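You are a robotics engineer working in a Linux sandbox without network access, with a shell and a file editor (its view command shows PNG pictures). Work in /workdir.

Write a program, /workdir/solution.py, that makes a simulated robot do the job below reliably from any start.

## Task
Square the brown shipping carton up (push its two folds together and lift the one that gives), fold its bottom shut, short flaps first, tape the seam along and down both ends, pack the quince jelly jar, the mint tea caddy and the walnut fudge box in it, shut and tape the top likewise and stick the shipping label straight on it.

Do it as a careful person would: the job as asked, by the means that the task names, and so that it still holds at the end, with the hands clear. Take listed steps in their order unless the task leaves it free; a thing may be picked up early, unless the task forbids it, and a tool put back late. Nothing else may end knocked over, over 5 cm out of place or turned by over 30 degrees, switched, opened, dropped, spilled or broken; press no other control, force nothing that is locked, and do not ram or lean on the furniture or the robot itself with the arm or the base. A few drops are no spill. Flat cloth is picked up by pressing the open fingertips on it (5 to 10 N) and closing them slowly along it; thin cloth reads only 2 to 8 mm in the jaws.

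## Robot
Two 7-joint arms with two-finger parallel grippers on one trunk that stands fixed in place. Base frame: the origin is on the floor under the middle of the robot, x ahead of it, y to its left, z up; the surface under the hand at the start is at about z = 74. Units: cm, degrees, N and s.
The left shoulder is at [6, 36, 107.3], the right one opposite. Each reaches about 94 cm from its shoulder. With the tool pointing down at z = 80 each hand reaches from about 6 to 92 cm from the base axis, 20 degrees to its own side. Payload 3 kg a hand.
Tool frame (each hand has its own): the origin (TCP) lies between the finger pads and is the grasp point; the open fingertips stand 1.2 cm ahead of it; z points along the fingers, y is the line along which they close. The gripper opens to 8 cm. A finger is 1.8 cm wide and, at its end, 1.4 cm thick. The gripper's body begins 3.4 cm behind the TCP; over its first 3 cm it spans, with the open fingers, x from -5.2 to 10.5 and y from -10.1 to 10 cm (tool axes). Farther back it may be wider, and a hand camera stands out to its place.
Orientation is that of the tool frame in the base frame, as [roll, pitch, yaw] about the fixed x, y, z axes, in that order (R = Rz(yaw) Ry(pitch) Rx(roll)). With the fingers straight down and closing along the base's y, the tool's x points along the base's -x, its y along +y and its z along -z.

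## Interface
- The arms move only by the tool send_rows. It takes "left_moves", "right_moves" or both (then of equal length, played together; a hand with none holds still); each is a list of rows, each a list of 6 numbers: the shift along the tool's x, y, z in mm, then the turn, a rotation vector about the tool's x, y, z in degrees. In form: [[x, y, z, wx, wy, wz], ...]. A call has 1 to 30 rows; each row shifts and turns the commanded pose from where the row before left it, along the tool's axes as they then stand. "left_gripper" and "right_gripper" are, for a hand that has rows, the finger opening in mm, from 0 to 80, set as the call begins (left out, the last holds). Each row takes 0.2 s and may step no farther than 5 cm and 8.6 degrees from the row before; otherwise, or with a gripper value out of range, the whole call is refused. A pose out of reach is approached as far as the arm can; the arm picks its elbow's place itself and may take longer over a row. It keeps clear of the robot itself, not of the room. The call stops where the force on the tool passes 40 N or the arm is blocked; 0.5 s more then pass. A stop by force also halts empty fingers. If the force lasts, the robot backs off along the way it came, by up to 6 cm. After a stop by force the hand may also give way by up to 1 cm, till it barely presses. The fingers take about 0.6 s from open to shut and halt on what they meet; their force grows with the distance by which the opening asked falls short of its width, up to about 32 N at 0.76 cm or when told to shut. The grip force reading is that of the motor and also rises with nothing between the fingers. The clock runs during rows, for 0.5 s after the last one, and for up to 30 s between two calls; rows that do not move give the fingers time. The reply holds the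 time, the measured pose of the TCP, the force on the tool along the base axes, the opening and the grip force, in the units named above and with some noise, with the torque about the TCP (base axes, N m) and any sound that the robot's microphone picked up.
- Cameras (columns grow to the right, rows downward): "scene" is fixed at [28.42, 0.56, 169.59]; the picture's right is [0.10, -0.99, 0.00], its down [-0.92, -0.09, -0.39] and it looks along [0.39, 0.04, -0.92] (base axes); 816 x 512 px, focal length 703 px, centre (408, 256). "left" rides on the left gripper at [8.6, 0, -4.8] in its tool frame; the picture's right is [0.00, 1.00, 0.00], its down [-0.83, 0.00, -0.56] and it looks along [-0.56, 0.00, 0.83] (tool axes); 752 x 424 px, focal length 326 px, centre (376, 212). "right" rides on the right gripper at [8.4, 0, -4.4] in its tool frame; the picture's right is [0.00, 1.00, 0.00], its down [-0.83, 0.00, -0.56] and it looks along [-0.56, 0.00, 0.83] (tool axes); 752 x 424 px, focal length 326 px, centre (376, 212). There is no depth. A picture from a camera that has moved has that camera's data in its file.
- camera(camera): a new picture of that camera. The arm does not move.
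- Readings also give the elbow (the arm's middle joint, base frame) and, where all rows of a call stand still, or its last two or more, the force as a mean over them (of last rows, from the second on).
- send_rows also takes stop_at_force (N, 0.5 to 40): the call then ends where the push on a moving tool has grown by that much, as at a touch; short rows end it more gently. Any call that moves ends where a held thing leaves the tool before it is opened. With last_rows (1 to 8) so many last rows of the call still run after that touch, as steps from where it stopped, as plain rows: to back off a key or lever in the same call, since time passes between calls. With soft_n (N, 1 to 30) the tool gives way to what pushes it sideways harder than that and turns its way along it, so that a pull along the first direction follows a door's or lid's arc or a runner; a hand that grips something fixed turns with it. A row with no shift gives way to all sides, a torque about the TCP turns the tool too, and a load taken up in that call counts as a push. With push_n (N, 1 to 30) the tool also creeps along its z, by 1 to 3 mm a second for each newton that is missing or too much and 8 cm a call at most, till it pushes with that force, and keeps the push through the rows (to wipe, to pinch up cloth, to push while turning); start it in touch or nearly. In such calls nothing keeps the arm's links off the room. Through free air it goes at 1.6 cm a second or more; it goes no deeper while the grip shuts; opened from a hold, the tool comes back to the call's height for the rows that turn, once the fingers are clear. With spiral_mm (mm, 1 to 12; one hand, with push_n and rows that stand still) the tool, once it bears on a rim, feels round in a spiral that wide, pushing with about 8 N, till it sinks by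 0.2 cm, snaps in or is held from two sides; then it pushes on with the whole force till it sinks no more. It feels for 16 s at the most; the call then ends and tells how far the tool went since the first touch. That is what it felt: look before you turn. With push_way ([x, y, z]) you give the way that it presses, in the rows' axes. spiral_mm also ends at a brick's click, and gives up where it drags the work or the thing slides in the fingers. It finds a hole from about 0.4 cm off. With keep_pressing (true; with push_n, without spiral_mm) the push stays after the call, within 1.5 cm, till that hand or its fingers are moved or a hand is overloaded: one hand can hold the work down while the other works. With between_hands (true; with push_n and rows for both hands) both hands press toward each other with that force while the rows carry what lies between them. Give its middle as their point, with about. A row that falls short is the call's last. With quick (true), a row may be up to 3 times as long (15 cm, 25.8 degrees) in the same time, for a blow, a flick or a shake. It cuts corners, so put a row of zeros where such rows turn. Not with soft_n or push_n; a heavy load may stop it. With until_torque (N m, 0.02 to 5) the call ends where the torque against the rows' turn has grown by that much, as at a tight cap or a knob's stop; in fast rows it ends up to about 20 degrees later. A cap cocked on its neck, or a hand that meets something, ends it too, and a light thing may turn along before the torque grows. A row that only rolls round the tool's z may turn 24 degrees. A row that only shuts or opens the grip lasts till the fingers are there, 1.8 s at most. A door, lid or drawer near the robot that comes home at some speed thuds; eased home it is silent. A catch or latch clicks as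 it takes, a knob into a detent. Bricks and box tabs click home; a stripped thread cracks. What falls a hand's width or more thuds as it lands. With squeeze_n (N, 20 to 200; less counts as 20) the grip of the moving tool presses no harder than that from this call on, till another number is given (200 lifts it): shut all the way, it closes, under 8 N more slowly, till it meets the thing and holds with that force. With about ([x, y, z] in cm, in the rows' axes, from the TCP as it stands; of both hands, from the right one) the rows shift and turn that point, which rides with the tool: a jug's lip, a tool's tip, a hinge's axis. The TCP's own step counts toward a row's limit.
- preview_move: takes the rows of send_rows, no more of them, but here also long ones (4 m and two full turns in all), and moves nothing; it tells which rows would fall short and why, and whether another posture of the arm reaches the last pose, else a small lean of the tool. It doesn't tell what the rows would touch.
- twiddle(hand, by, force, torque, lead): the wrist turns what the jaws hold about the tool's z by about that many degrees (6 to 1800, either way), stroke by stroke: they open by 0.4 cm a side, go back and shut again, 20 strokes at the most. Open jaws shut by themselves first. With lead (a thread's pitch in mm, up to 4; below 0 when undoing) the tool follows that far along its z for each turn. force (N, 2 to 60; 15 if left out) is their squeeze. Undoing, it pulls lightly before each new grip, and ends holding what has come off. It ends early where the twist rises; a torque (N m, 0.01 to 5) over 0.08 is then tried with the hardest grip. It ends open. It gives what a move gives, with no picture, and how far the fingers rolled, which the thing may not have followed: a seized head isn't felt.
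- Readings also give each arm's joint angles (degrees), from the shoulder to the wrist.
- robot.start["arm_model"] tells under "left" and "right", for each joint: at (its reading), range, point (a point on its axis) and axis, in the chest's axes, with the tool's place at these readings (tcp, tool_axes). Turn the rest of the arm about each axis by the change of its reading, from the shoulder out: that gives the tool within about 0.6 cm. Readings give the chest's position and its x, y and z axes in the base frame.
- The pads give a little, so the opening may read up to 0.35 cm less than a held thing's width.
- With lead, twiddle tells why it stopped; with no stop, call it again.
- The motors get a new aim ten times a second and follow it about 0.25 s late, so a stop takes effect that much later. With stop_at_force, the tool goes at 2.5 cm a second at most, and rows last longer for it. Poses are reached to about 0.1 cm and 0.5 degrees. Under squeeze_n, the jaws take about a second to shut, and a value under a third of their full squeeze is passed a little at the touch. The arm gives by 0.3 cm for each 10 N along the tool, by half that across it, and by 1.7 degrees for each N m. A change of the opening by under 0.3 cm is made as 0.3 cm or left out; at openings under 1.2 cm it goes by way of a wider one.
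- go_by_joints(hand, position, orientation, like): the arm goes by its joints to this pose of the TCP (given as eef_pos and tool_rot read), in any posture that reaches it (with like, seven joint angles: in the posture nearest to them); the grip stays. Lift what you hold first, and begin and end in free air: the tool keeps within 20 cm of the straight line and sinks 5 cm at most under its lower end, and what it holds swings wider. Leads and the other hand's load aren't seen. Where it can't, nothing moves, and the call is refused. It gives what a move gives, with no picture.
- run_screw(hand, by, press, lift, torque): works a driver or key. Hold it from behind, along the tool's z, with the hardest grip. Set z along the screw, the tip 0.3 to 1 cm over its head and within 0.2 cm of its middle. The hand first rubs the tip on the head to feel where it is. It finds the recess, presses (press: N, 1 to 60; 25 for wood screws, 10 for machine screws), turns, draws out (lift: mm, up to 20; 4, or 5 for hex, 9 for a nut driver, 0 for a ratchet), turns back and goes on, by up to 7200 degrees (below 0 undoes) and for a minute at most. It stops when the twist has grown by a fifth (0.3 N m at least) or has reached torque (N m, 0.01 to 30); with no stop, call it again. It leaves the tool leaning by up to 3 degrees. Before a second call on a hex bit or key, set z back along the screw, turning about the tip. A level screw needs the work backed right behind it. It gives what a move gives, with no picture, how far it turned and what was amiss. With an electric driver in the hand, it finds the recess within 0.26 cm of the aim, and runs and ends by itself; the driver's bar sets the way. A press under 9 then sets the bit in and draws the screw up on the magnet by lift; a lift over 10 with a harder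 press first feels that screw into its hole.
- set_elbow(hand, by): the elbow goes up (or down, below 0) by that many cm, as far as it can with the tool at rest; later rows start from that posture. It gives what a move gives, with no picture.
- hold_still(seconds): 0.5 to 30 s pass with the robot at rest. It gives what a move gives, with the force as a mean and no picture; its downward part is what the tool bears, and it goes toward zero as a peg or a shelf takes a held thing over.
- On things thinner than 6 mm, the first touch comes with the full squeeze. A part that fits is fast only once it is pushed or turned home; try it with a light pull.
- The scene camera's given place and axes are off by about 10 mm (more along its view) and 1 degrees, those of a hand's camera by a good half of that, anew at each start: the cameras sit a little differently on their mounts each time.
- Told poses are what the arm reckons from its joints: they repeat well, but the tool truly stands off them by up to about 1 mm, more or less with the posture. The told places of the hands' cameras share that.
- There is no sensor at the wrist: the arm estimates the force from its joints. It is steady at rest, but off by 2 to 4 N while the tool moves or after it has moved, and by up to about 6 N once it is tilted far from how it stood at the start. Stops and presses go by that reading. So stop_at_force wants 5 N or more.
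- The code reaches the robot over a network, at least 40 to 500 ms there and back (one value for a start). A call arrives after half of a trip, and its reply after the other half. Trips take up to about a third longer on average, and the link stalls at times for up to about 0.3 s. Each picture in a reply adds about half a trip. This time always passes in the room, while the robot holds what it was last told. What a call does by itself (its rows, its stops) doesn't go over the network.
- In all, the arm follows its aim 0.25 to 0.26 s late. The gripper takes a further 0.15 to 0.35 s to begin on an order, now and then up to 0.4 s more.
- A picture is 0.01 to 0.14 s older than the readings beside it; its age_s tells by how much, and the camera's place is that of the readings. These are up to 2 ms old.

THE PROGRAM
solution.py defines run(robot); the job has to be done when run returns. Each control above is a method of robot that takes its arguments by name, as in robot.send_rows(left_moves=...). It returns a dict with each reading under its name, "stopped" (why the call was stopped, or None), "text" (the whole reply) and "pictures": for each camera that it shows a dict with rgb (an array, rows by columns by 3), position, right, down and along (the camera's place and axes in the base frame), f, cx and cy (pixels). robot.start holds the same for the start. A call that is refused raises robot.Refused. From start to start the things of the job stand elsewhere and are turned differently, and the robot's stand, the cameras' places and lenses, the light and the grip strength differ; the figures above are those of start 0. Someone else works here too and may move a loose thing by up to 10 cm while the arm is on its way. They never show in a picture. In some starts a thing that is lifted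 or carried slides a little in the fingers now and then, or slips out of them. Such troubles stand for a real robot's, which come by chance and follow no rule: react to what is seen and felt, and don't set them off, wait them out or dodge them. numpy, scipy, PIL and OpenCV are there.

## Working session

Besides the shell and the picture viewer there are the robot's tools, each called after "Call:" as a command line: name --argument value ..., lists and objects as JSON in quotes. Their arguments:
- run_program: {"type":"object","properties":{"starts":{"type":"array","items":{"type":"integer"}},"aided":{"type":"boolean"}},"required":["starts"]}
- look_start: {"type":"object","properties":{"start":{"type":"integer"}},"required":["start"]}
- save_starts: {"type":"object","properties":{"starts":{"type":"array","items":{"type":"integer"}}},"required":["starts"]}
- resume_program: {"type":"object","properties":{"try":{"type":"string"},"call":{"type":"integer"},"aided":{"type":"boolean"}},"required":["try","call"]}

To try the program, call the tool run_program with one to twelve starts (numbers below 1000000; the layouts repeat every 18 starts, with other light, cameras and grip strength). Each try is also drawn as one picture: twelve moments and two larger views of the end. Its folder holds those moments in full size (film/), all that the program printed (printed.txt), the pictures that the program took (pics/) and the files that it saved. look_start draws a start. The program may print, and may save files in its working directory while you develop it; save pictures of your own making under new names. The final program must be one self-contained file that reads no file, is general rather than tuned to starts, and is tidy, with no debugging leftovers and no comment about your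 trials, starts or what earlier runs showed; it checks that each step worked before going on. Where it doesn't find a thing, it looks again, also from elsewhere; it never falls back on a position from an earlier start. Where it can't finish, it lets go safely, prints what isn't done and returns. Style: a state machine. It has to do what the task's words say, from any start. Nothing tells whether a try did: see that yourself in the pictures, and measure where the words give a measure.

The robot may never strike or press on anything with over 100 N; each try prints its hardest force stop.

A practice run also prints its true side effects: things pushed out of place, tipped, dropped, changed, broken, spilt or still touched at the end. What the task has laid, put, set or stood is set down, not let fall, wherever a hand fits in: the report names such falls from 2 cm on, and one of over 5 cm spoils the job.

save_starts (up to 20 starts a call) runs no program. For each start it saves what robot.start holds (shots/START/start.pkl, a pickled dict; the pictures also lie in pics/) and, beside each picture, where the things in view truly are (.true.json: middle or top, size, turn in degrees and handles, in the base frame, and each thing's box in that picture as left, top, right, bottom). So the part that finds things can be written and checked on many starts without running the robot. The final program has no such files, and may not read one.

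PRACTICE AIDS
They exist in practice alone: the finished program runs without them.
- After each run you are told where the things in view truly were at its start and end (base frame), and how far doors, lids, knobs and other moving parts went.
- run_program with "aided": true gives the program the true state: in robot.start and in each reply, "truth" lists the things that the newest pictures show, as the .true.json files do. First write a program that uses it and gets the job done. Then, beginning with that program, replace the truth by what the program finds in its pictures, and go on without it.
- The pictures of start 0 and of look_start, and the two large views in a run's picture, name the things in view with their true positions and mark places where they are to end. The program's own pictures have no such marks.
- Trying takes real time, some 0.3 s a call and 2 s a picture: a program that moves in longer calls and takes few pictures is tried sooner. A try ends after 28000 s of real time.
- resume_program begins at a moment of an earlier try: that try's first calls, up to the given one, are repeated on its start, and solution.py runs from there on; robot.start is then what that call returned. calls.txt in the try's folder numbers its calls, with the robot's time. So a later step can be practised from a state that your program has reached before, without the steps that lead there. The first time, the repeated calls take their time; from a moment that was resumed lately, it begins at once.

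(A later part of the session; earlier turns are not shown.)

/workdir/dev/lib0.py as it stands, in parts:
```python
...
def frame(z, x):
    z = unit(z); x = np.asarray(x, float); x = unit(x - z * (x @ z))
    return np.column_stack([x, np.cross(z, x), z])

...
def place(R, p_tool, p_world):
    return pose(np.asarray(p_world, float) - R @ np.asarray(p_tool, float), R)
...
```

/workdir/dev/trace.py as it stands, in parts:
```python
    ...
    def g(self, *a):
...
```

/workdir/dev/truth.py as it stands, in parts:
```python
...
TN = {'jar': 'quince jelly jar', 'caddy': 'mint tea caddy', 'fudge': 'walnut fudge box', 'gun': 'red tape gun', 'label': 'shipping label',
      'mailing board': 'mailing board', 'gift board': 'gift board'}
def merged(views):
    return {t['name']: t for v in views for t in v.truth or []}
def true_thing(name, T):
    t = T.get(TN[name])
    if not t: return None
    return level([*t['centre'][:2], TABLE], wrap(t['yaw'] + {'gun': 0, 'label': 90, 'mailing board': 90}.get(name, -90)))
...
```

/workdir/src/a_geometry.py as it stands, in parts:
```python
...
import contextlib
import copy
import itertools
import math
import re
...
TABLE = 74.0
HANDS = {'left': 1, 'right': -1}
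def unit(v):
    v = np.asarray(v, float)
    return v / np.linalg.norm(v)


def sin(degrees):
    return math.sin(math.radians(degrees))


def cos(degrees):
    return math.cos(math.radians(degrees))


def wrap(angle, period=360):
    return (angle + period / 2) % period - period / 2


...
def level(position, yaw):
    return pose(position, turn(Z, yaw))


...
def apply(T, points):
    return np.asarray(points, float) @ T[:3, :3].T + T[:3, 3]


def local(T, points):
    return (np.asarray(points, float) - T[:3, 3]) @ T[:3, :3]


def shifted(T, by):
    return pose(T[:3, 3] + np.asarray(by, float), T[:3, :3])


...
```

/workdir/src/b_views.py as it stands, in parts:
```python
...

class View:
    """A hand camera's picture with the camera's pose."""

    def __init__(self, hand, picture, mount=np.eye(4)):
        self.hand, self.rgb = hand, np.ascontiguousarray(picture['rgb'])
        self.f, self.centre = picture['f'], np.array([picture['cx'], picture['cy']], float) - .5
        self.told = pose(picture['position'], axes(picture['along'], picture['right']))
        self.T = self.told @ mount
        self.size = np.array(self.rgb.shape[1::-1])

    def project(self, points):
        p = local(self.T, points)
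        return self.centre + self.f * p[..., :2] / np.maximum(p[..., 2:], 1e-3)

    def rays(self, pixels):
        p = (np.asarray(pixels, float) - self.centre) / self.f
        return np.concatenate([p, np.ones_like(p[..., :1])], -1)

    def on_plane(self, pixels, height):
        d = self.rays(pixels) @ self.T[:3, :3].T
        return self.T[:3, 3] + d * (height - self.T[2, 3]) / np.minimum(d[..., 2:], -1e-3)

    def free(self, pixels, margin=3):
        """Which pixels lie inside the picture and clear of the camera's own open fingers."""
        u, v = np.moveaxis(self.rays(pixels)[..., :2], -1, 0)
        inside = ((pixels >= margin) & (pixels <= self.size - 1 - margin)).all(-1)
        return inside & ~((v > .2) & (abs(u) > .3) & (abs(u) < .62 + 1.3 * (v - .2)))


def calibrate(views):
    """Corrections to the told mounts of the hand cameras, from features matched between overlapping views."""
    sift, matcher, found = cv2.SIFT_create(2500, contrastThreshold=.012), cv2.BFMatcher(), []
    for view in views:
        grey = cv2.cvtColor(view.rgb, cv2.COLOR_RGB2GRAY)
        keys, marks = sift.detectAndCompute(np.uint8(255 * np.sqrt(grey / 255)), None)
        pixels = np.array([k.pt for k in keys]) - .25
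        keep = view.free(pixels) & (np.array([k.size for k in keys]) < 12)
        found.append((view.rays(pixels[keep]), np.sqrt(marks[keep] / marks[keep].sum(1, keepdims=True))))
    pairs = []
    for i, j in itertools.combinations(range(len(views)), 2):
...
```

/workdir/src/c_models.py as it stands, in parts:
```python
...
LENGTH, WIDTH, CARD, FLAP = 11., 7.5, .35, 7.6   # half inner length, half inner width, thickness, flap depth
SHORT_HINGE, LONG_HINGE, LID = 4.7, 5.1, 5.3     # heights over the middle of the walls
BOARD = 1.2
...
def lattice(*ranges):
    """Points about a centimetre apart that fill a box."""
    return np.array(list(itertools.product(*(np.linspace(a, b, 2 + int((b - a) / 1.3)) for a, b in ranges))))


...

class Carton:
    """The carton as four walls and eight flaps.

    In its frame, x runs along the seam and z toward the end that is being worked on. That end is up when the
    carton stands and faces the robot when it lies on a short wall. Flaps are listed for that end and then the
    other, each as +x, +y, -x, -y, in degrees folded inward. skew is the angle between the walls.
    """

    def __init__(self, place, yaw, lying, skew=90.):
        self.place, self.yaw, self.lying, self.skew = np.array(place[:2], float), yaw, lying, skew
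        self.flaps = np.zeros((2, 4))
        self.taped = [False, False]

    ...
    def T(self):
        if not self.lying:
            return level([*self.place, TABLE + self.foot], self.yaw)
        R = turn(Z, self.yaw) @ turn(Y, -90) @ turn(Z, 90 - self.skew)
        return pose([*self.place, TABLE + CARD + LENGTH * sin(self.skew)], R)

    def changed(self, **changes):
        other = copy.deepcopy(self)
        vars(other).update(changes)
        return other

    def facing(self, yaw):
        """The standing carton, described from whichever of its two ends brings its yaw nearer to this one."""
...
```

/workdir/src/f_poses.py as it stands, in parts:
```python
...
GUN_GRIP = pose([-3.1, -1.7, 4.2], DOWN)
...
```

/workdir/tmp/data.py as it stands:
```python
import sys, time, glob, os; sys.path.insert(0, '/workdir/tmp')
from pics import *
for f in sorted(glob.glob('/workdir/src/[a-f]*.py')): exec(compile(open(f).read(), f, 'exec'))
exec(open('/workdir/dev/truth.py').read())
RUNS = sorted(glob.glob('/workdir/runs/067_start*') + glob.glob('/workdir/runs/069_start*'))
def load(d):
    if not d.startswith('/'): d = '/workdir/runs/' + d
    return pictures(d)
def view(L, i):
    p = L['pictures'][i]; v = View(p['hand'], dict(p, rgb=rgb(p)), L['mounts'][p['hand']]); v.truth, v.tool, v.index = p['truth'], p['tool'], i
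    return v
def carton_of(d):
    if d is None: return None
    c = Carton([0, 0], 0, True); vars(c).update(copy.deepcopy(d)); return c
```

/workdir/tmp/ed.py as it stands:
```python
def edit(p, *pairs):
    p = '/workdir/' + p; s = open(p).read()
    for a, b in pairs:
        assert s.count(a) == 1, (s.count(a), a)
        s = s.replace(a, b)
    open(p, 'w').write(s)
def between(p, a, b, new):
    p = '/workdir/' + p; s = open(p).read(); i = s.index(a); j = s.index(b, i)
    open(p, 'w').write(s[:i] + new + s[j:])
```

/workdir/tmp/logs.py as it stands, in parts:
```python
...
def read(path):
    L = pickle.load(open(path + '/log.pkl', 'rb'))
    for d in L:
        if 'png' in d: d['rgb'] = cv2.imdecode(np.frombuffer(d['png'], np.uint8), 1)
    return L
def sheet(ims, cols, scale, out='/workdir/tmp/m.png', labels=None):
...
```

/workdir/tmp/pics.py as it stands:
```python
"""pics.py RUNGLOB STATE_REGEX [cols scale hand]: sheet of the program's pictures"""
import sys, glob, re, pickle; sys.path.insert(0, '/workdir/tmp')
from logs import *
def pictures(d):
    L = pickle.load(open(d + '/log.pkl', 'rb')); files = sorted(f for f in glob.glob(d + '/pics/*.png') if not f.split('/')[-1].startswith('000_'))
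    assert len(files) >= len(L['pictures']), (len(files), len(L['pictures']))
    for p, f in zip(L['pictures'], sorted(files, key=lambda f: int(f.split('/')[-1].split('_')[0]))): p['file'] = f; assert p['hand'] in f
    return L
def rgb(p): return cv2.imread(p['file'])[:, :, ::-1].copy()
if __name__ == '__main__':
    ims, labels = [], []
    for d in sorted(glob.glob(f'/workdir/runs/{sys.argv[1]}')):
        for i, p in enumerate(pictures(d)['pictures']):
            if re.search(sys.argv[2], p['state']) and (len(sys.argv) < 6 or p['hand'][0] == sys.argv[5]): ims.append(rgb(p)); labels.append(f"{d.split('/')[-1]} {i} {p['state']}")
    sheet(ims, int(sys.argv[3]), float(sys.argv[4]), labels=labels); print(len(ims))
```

View /workdir/tmp/m.png

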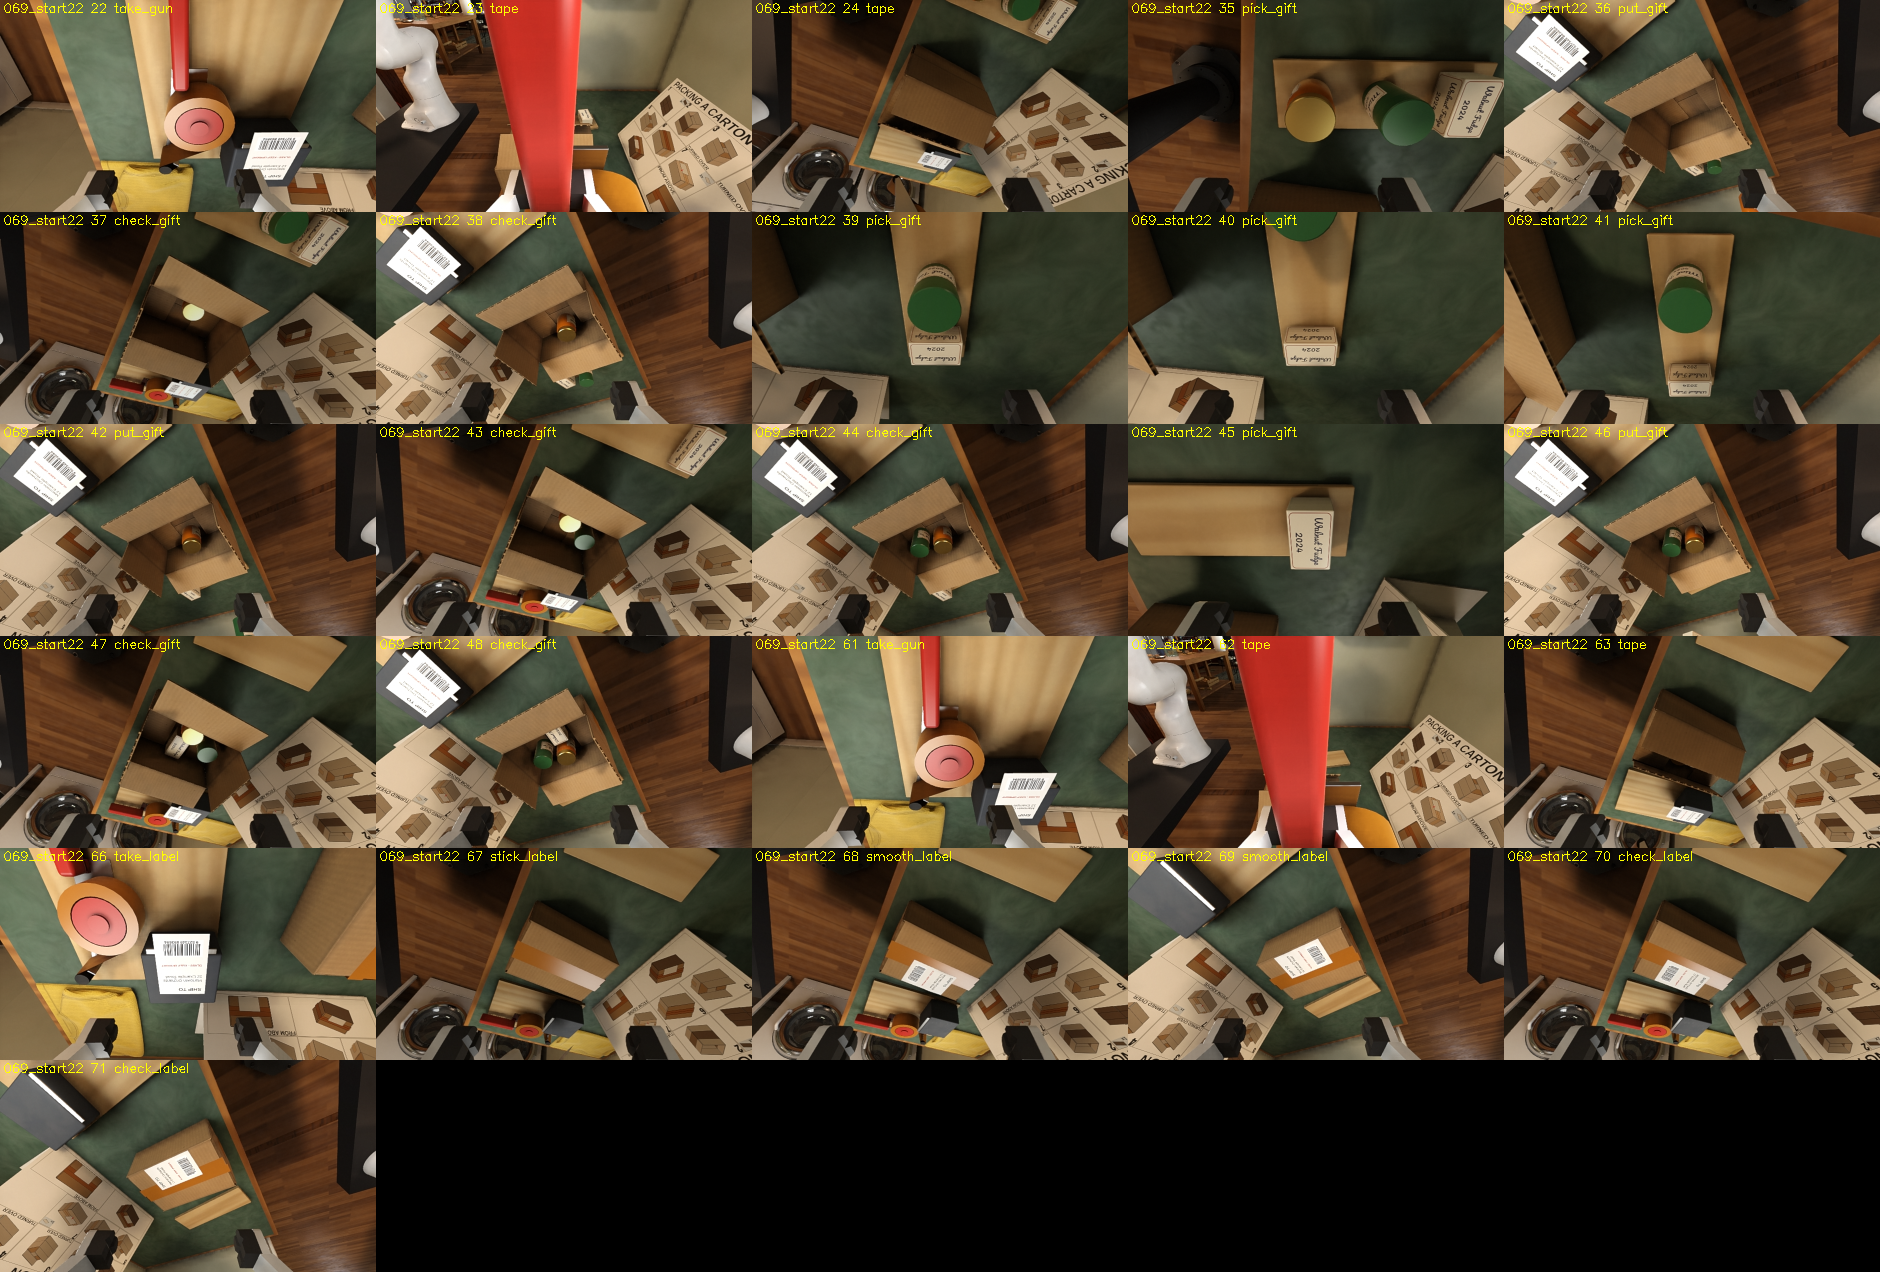

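```bash
cd /workdir && grep -h '> roller' runs/06[79]*/trace.txt | awk '{printf "%s  ", $3}'; python3 - <<'EOF'
exec(open('/workdir/tmp/data.py').read())
ims=[]
def ring(c,r,z): a=np.radians(np.arange(0,360,8)); return np.c_[c[0]+r*np.cos(a),c[1]+r*np.sin(a),0*a+z]
L=load('069_start22')
for i in (22,23,7,66):
    v=view(L,i); g={t['name']:t for t in v.truth}[TN['gun']]
    if i==23:
        print(g, local(v.tool,g['centre']), local(v.tool,g['handles'][0])); T=v.tool@np.linalg.inv(GUN_GRIP)
    else: T=true_thing('gun',merged([v])); print(g)
    P=np.vstack([ring((3.8,.95),3.75,6.6),ring((3.8,.95),5.5,6.6),lattice((-15.3,-2.3),(-2.7,-2.7),(5.6,5.6)),lattice((-15.3,-2.3),(-.7,-.7),(5.6,5.6))])
    im=v.rgb.copy()
    for u in v.project(apply(T,P)): cv2.circle(im,tuple(np.int32(np.round(u))),1,(0,255,255),-1)
    ims.append(im)
sheet(ims,2,1.25)
EOF
```

```text
-17.2,-3.3,0.1  -17.0,-3.3,0.3  -16.9,-3.3,0.2  -17.0,-3.3,0.2  -17.0,-3.3,-0.1  -17.1,-3.3,0.1  -17.2,-3.3,-0.2  -17.1,-3.3,0.1  -17.0,-3.3,0.2  -17.0,-3.3,0.2  -16.9,-3.3,0.4  -16.8,-3.3,0.1  -16.9,-3.3,0.2  -17.0,-3.3,0.1  -17.0,-3.3,-0.1  -17.0,-3.3,0.1  -17.1,-3.3,0.0  -17.0,-3.3,0.1  -17.1,-3.3,0.2  -17.2,-3.3,0.1  -17.1,-3.3,0.2  -16.9,-3.3,0.3  -17.1,-3.3,0.4  -17.1,-3.3,0.4  -16.9,-3.3,0.3  -16.8,-3.3,0.2  {'name': 'red tape gun', 'centre': [65.8, -35.7, 78.1], 'size': [30.7, 12.5, 5.8], 'yaw': 4.0, 'tilt': 0, 'foot_top_z': [75.2, 81.0], 'handles': [[56.6, -38.1, 78.1]]}
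{'name': 'red tape gun', 'centre': [63.7, -19.8, 110.1], 'size': [30.7, 12.5, 5.8], 'yaw': 63.0, 'tilt': 90, 'foot_top_z': [94.7, 125.4], 'handles': [[61.9, -19.9, 119.4]]} [-2.99250183  1.75710647  0.24022831] [ 6.30985792 -0.03155414  0.15778892]
{'name': 'red tape gun', 'centre': [65.8, -35.7, 78.1], 'size': [30.7, 12.5, 5.8], 'yaw': 4.0, 'tilt': 0, 'foot_top_z': [75.2, 81.0], 'handles': [[56.6, -38.1, 78.1]]}
{'name': 'red tape gun', 'centre': [64.4, -35.9, 78.1], 'size': [30.7, 12.5, 5.8], 'yaw': 4.0, 'tilt': 0, 'foot_top_z': [75.2, 81.0], 'handles': [[55.2, -38.2, 78.1]]}
```

View /workdir/tmp/m.png

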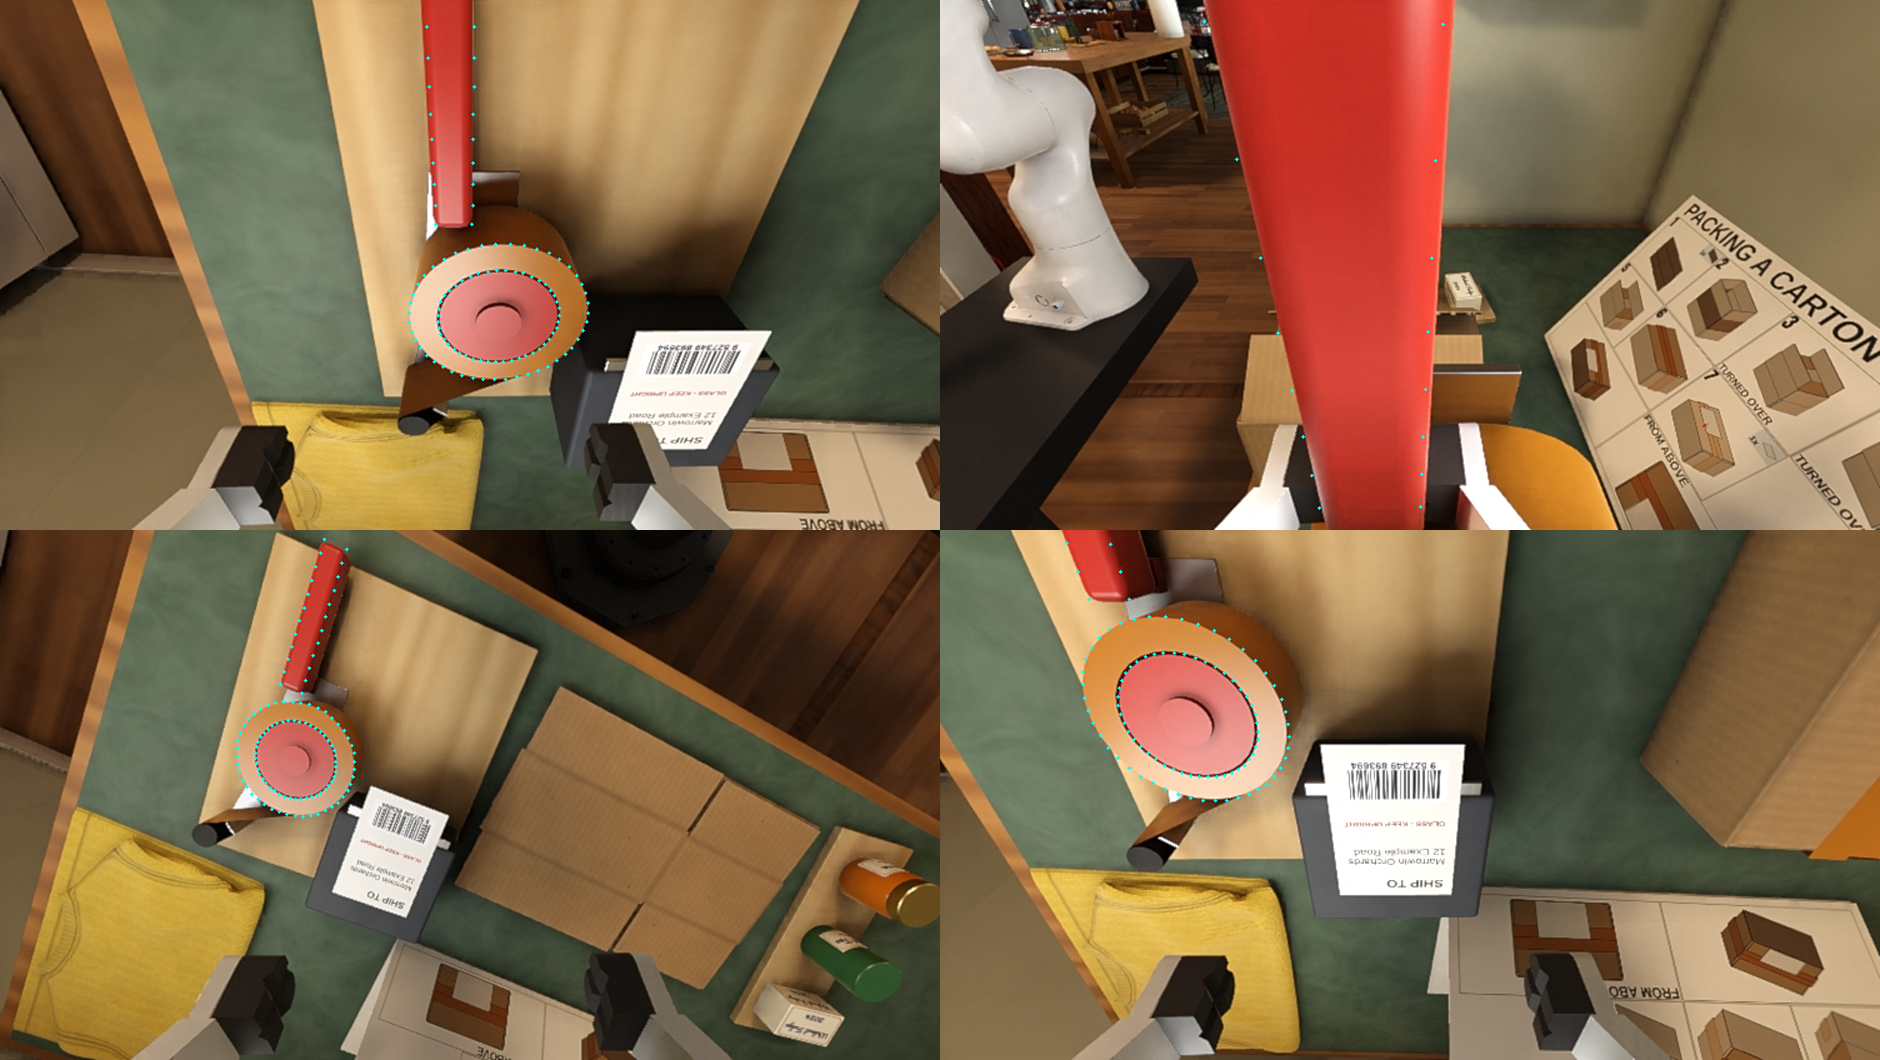

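```bash
cd /workdir && cat > tmp/e.py <<'EOF'
exec(open('/workdir/tmp/ed.py').read())
edit('src/a_geometry.py', ("import copy\n", "import copy\nimport functools\n"))
edit('src/b_views.py', ('''class View:
''', '''DIRECTIONS = 12

# Colours, as the logarithms of red over green, blue over green and green, each with its spread.
COLOURS = {
    'mat': ((-.1, -.26, 4.3), (.14, .14, 1.5)), 'card': ((.33, -.46, 4.3), (.2, .25, 2)),
    'gift board': ((.31, -.48, 4.7), (.17, .2, 1)), 'mailing board': ((.28, -.43, 5), (.2, .2, 1)),
    'jar': ((.28, -.8, 4.6), (.2, .25, 1.2)), 'caddy': ((-.48, -.61, 4.4), (.25, .3, 1)),
    'fudge': ((.12, -.19, 5.2), (.12, .12, .5)), 'label': ((.04, -.05, 5.45), (.1, .1, .4)),
    'gun': ((1.05, -.17, 4.3), (.45, .25, 1)),
}


class View:
'''), ('''        self.size = np.array(self.rgb.shape[1::-1])
''', '''        self.size = np.array(self.rgb.shape[1::-1])
        self.maps = {}
'''), ('''

def calibrate(''', '''
    @functools.cached_property
    def usable(self):
        return self.free(np.dstack(np.meshgrid(*map(np.arange, self.size))))

    @functools.cached_property
    def tones(self):
        return cv2.GaussianBlur(np.log(self.rgb + np.float32(10)), (0, 0), .8)

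    @functools.cached_property
    def gaps(self):
        """For each direction, the distance from each pixel to the nearest edge that runs that way."""
        dx, dy = (cv2.Sobel(self.tones, -1, *order, scale=125) for order in ((1, 0), (0, 1)))
        edges = (cv2.Canny(np.int16(dx), np.int16(dy), EDGE[0], EDGE[1], L2gradient=True) > 0) & self.usable
        a, b = (cv2.GaussianBlur(term.sum(2), (0, 0), 1.5) for term in (-2 * dx * dy, dy * dy - dx * dx))
        direction = np.arctan2(a, b) * DIRECTIONS / (2 * np.pi)
        return np.array([cv2.distanceTransform(np.uint8(~edges | (abs(wrap(direction - k, DIRECTIONS)) > 1)), cv2.DIST_L2, 3)
                         for k in range(DIRECTIONS)])

    def support(self, tolerance):
        """By direction and pixel: near 1 on an edge, and near 0 on average, however busy the picture is."""
        if tolerance not in self.maps:
            near = np.exp(-.5 * (self.gaps / np.float32(tolerance)) ** 2)
            self.maps[tolerance] = np.array([m - cv2.blur(m, (61, 61)) for m in near]) * self.usable
        return self.maps[tolerance]

    def likeness(self, colour):
        """By pixel: 1 where it has this colour, -1 where it has another, 0 where nothing is seen."""
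        if colour not in self.maps:
            middle, spread = np.float32(COLOURS[colour])
            off = (self.tones @ np.float32([[1, 0, 0], [-1, -1, 1], [0, 1, 0]]) - middle) / spread
            self.maps[colour] = (2 * np.exp(-.5 * (off ** 2).sum(2) ** 2) - 1) * self.usable
        return self.maps[colour]

    def trace(self, points, tangents=Z, shifts=np.zeros((1, 3))):
        """For each shift of the points: the direction of their tangents in the picture, their row and their column."""
        R = self.T[:3, :3]
        x, y, z = np.float32(local(self.T, points).T)[:, None] + np.float32(shifts @ R).T[..., None]
        u, v = x / np.maximum(z, 1e-3), y / np.maximum(z, 1e-3)
        dx, dy, dz = np.float32(tangents @ R).T
        direction = np.int32(np.arctan2(dy - v * dz, dx - u * dz) * (DIRECTIONS / np.pi) + (DIRECTIONS + .5)) % DIRECTIONS
        column, row = (np.int32(np.clip(self.f * w + float(c + .5), 0, n - 1)) for w, c, n in zip((u, v), self.centre, self.size))
        return direction, row, column

    def edge_near(self, pixels, normals, reach):
        """How far along each normal the clearest edge within reach lies, and whether there is one."""
        steps = np.arange(-reach - 1, reach + 1.1, .5)
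        slope = 0
        for aside in (-1.5, 0, 1.5):
            line = (pixels + aside * normals[:, ::-1] * [1, -1])[:, None] + steps[:, None] * normals[:, None]
            tones = cv2.remap(self.tones, np.float32(line), None, cv2.INTER_LINEAR)
            slope = slope + (tones[:, 2:] - tones[:, :-2]) / 3
        slope = np.linalg.norm(slope, axis=2)
        before, at, after = slope[:, :-2], slope[:, 1:-1], slope[:, 2:]
        merit = np.sqrt(at) * ((at >= before) & (at > after) & (at > EDGE[2])) * np.exp(-(steps[2:-2] / reach) ** 2)
        best = np.arange(len(pixels)), merit.argmax(1)
        between = (after - before)[best] / np.maximum((2 * at - before - after)[best], 1e-6) / 4
        return steps[2:-2][best[1]] + between, merit[best] > 0


EDGE = [20, 45, .025]


def calibrate('''))
edit('src/c_models.py', ('''class Carton:
''', '''def rectangle(x, y, z):
    """Points along a level rectangle and the tangents there."""
    sides = [(lattice(x, (at, at), (z, z))[::4], X) for at in y] + [(lattice((at, at), y, (z, z))[::4], Y) for at in x]
    return np.vstack([np.hstack(np.broadcast_arrays(*side)) for side in sides])


class Carton:
'''))
EOF
echo
```

```text
(no output)
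```

```bash
cd /workdir && python3 - <<'EOF'
s=open('/workdir/tmp/e.py').read()
open('/workdir/tmp/e.py','w').write(s[:s.index("edit('src/c_models.py'")])
EOF
python3 tmp/e.py && cat > tmp/e.py <<'EOF'
exec(open('/workdir/tmp/ed.py').read())
edit('src/c_models.py', ('''class Carton:
''', '''def rectangle(x, y, z, count=60):
    """Points and tangents along a level rectangle."""
    corners = np.array([(x[0], y[0], z), (x[1], y[0], z), (x[1], y[1], z), (x[0], y[1], z)])
    sides = np.roll(corners, -1, 0) - corners
    counts = np.ceil(count * abs(sides).sum(1) / abs(sides).sum())
    return np.array([[*(corner + side * (k + .5) / n), *unit(side)] for corner, side, n in zip(corners, sides, counts) for k in np.arange(n)])


def ring(x, y, z, radius):
    return np.array([[x + radius * cos(a), y + radius * sin(a), z, -sin(a), cos(a), 0] for a in range(0, 360, 10)])


# The outline of each thing's top, and the part of the top that has its colour.
TOPS = {
    'mailing board': (rectangle((-16.5, 16.5), (-13.75, 13.75), BOARD), lattice((-15, 15), (-12, 12), (BOARD, BOARD))[::26]),
    'gift board': (rectangle((-14.5, 14.5), (-5, 5), BOARD), lattice((-13.5, 13.5), (-4, 4), (BOARD, BOARD))[::10]),
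    'label': (rectangle((-5.7, 5.7), (-3.8, 3.8), 8.7), lattice((-5, 5), (-3.2, 3.2), (8.7, 8.7))[::6]),
    'gun': (np.vstack([rectangle((-15.3, -2.3), (-2.7, -.7), 5.4, 40), ring(3.8, .95, 6.6, 3.75), ring(3.8, .95, 6.6, 5.5)]),
            lattice((-14.5, -3), (-1.7, -1.7), (5.6, 5.6))[::4]),
    'jar': (ring(0, 0, 8.3, 2.7), ring(0, 0, 8.3, 1.7)[::4, :3]),
    'caddy': (ring(0, 0, 8.7, 2.6), ring(0, 0, 8.7, 1.7)[::4, :3]),
    'fudge': (rectangle((-2.3, 2.3), (-3.75, 3.75), 5.2, 40), lattice((-1.7, 1.7), (-3, 3), (5.2, 5.2))[::4]),
}


def plate_rims(halves):
    """Points along the rims of plates: the plate of each, its place and tangent there, and the two faces that meet at it."""
    rims = []
    for part, half in enumerate(halves):
        for along, a, b in itertools.product((0, 1), (1, -1), (1, -1)):
            tangent, faces = np.eye(3)[along], a * np.eye(3)[1 - along] + b * Z
            rims += [(part, faces * half + at * tangent, tangent, faces)
                     for at in np.linspace(.6 - half[along], half[along] - .6, round(2 * half[along]))]
    return [np.array(column) for column in zip(*rims)]


class Model:
    """Something that stands at a place, turned by a yaw, and is made of parts that each have a frame."""

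    def changed(self, **changes):
        other = copy.deepcopy(self)
        vars(other).update(changes)
        return other

    def nudged(self, by):
        return self.changed(place=self.place + by[:2], yaw=wrap(self.yaw + by[2]))


class Thing(Model):
    """A rigid thing, known by its top. rise is its height over where it belongs."""
    SLACK = np.array([3, 3, 10.])

    def __init__(self, name, place, yaw, rise=0.):
        self.name, self.place, self.yaw, self.rise = name, np.array(place[:2], float), yaw, rise

    @property
    def T(self):
        return level([*self.place, TABLE + self.rise], self.yaw)

    def frames(self):
        return self.T[None]

    def faces(self, frames):
        return apply(frames[0], TOPS[self.name][1])

    def edges(self, frames, eye):
        outline = TOPS[self.name][0]
        return np.zeros(len(outline), int), outline[:, :3], outline[:, 3:]


class Carton(Model):
'''), ('''    """

    def __init__(self, place, yaw, lying, skew=90.):
''', '''    """
    name = 'card'
    SLACK = np.array([3, 3, 10, 10, 10, 10, 10, 10.])
    WALLS = np.array([(WIDTH, SHORT_HINGE, CARD / 2), (LENGTH, LONG_HINGE, CARD / 2)] * 2)
    HALVES = np.vstack([WALLS] + [WALLS * [1, 0, 1] + [-.3, FLAP / 2, 0]] * 2)
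    RIMS = plate_rims(HALVES)

    def __init__(self, place, yaw, lying, skew=90.):
'''), ('''    def changed(self, **changes):
        other = copy.deepcopy(self)
        vars(other).update(changes)
        return other

    def facing(''', '''    def nudged(self, by):
        other = super().nudged(by)
        other.skew += by[3]
        other.flaps[0] += by[4:]
        return other

    def frames(self):
        """Frames of the walls and of the flaps, with x along the plate and z across its thickness."""
        short = np.array([cos(self.skew), sin(self.skew), 0])
        along = np.array([short, -X, -short, X])
        out = np.cross(along, Z)
        middles = np.array([LENGTH * X, WIDTH * short, -LENGTH * X, -WIDTH * short]) + CARD / 2 * out
        frames = np.tile(np.eye(4), (3, 4, 1, 1))
        frames[:, :, :3, 0], frames[0, :, :3, 1], frames[0, :, :3, 3] = along, Z, middles
        for flaps, end, angles in zip(frames[1:], (Z, -Z), np.radians(self.flaps)[..., None]):
            flaps[:, :3, 1] = end * np.cos(angles) - out * np.sin(angles)
            flaps[:, :3, 3] = middles + self.WALLS[:, 1:2] * end + FLAP / 2 * flaps[:, :3, 1]
        frames[..., :3, 2] = np.cross(frames[..., :3, 0], frames[..., :3, 1])
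        return self.T @ frames.reshape(-1, 4, 4)

    def faces(self, frames):
        spots = self.HALVES[:, None] * [(a, b, 0) for a in (-.75, 0, .75) for b in (-.6, .6)]
        return (spots @ frames[:, :3, :3].swapaxes(1, 2) + frames[:, None, :3, 3]).reshape(-1, 3)

    def edges(self, frames, eye):
        """The points that outline a plate as seen from eye and that no other plate hides."""
        parts, points, tangents, faces = self.RIMS
        eyes = np.einsum('ni,nij->nj', eye - frames[:, :3, 3], frames[:, :3, :3])
        outline = (faces * eyes[parts] > self.HALVES[parts]).sum(1) == 1
        parts, points, tangents = parts[outline], points[outline], tangents[outline]
        rays = (in_base(frames, parts, points) - eye) @ frames[:, :3, :3] + 1e-9
        a, b = ((side * self.HALVES - eyes)[:, None] / rays for side in (1, -1))
        hits = np.minimum(a, b).max(2) < np.minimum(np.maximum(a, b).min(2), 1)
        hits[parts, np.arange(len(parts))] = False
        seen = ~hits.any(0)
        return parts[seen], points[seen], tangents[seen]

    def facing('''))
edit('src/a_geometry.py', ('''def shifted(''', '''def in_base(frames, parts, vectors, points=True):
    """Points or directions in the base frame, each given in the frame of its part."""
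    return np.einsum('nij,nj->ni', frames[parts, :3, :3], vectors) + points * frames[parts, :3, 3]


def shifted('''))
EOF
python3 tmp/e.py && cat >> tmp/data.py <<'EOF'
def overlay(v, model, colour=(0, 255, 255), im=None):
    im = np.uint8(255 * (v.rgb / 255) ** .7) if im is None else im
    F = model.frames(); parts, pts, tan = model.edges(F, v.T[:3, 3])
    for u in np.int32(np.round(v.project(in_base(F, parts, pts)))):
        if 0 <= u[0] < 752 and 0 <= u[1] < 424: im[u[1], u[0]] = colour
    return im
def edge_image(v):
    im = np.uint8(255 * (v.rgb / 255) ** .7); im[v.gaps.min(0) == 0] = (255, 255, 255); return im
EOF
python3 - <<'EOF'
exec(open('/workdir/tmp/data.py').read())
L=load('069_start22'); ims=[]
for f in L['finds']:
    if f['kind']=='carton' and f['views'][0] in (16,20,55):
        for i in f['views']:
            v=view(L,i); t=time.time(); im=edge_image(v); print(time.time()-t, end=' ')
            t=time.time(); overlay(v,carton_of(f['out']),(0,255,255),im); print(time.time()-t)
            ims.append(im[40:400,170:580])
sheet(ims,3,1.6)
EOF
```

```text
0.11524677276611328 0.0016689300537109375
0.08722805976867676 0.0015554428100585938
0.08493804931640625 0.001495361328125
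0.08368659019470215 0.001512765884399414
0.08366227149963379 0.0014445781707763672
0.08048152923583984 0.0014078617095947266
```

View /workdir/tmp/m.png

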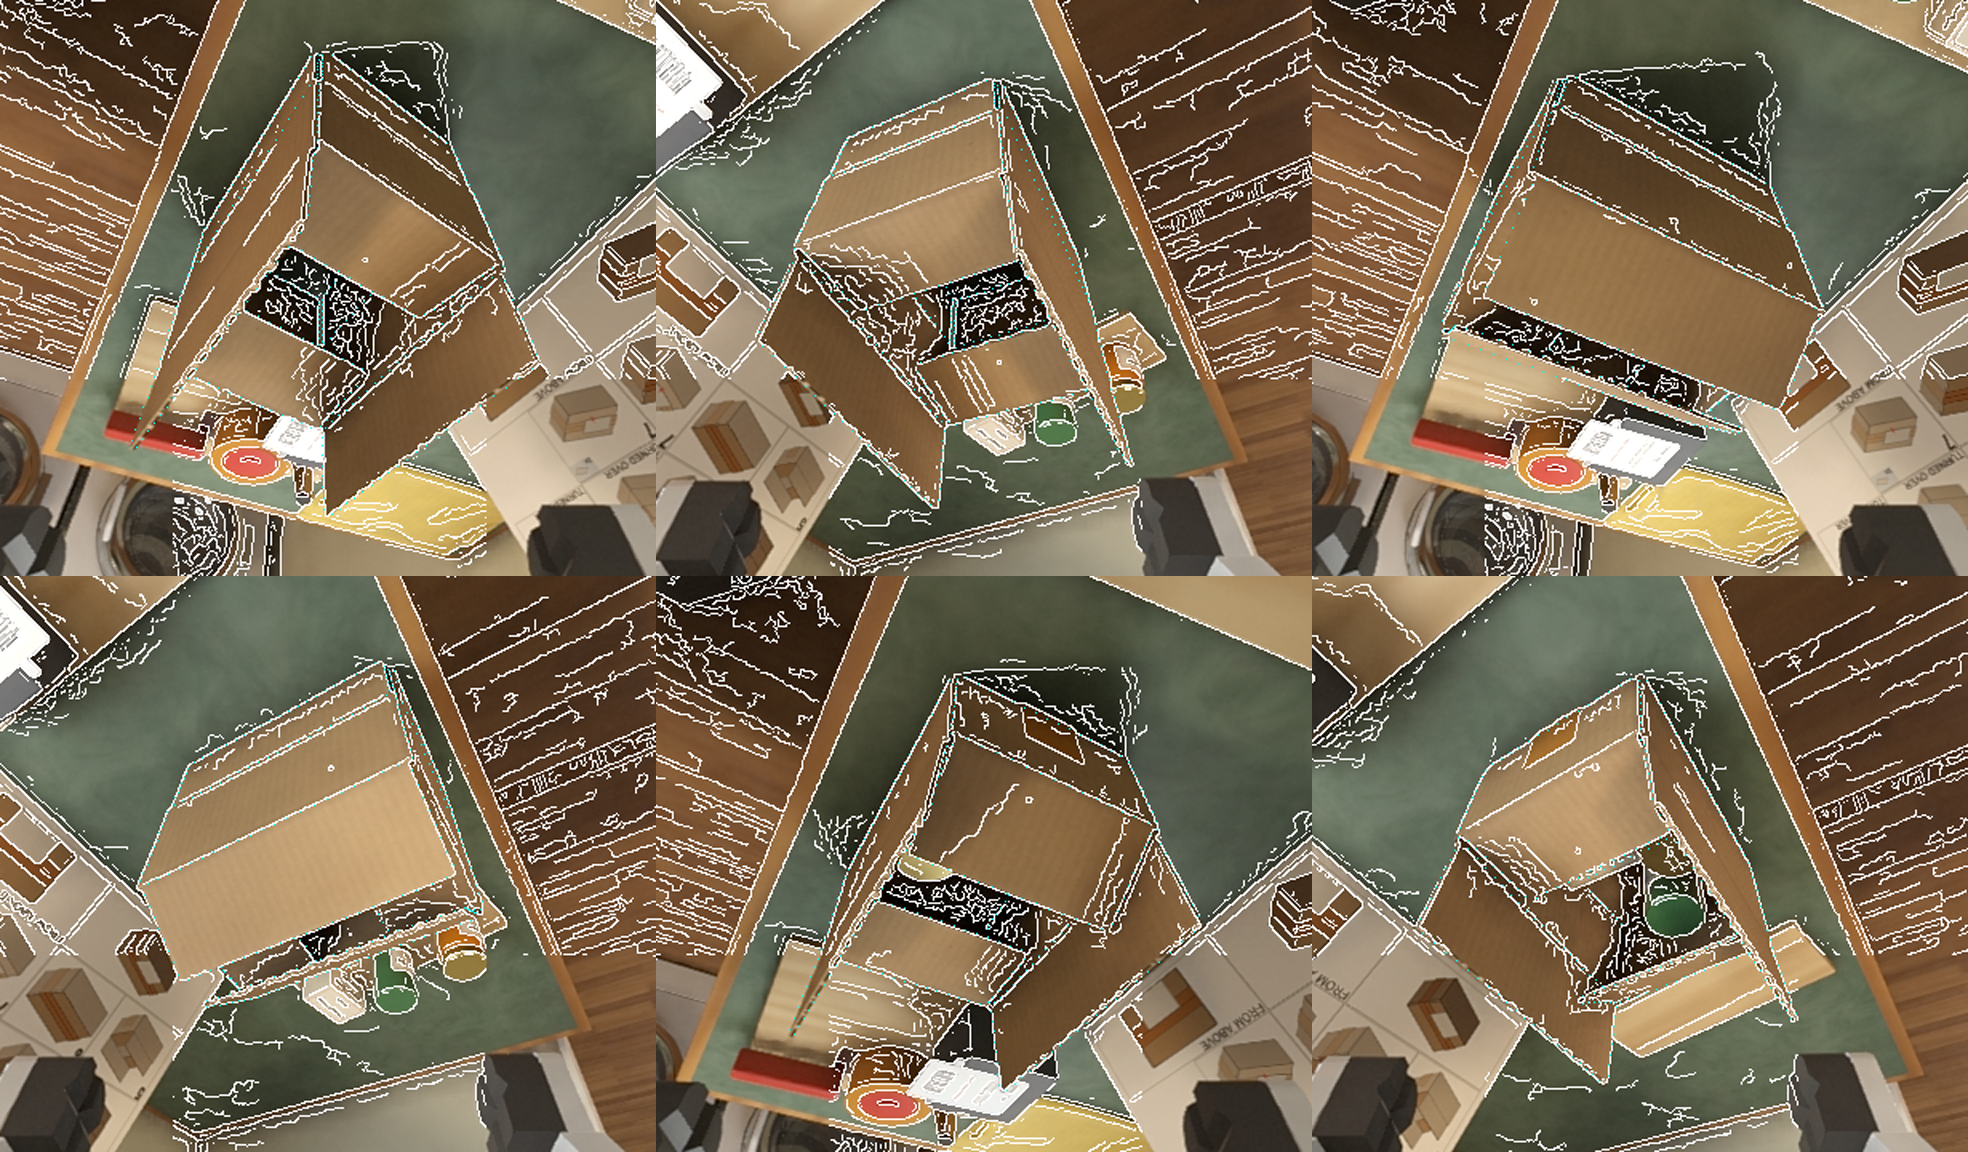

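```bash
cd /workdir && python3 - <<'EOF'
exec(open('/workdir/tmp/data.py').read())
ims=[];labs=[]
for d in RUNS:
    L=load(d)
    for h in HANDS:
        vs=[view(L,i) for i,p in enumerate(L['pictures']) if p['hand']==h and p['state']=='survey']
        im=np.uint8(np.median([v.rgb for v in vs],0)); im=np.uint8(255*(im/255)**.6); v=vs[0]
        c,_=cv2.findContours(np.uint8(~v.usable),cv2.RETR_LIST,cv2.CHAIN_APPROX_NONE); cv2.drawContours(im,c,-1,(0,255,255),2)
        ims.append(im[200:]); labs.append('%s %s f%.0f %s'%(d[-7:],h[0],v.f,np.round(local(v.tool,v.told[:3,3]),1)))
sheet(ims,4,.55,labels=labs)
EOF
```

```text
(no output)
```

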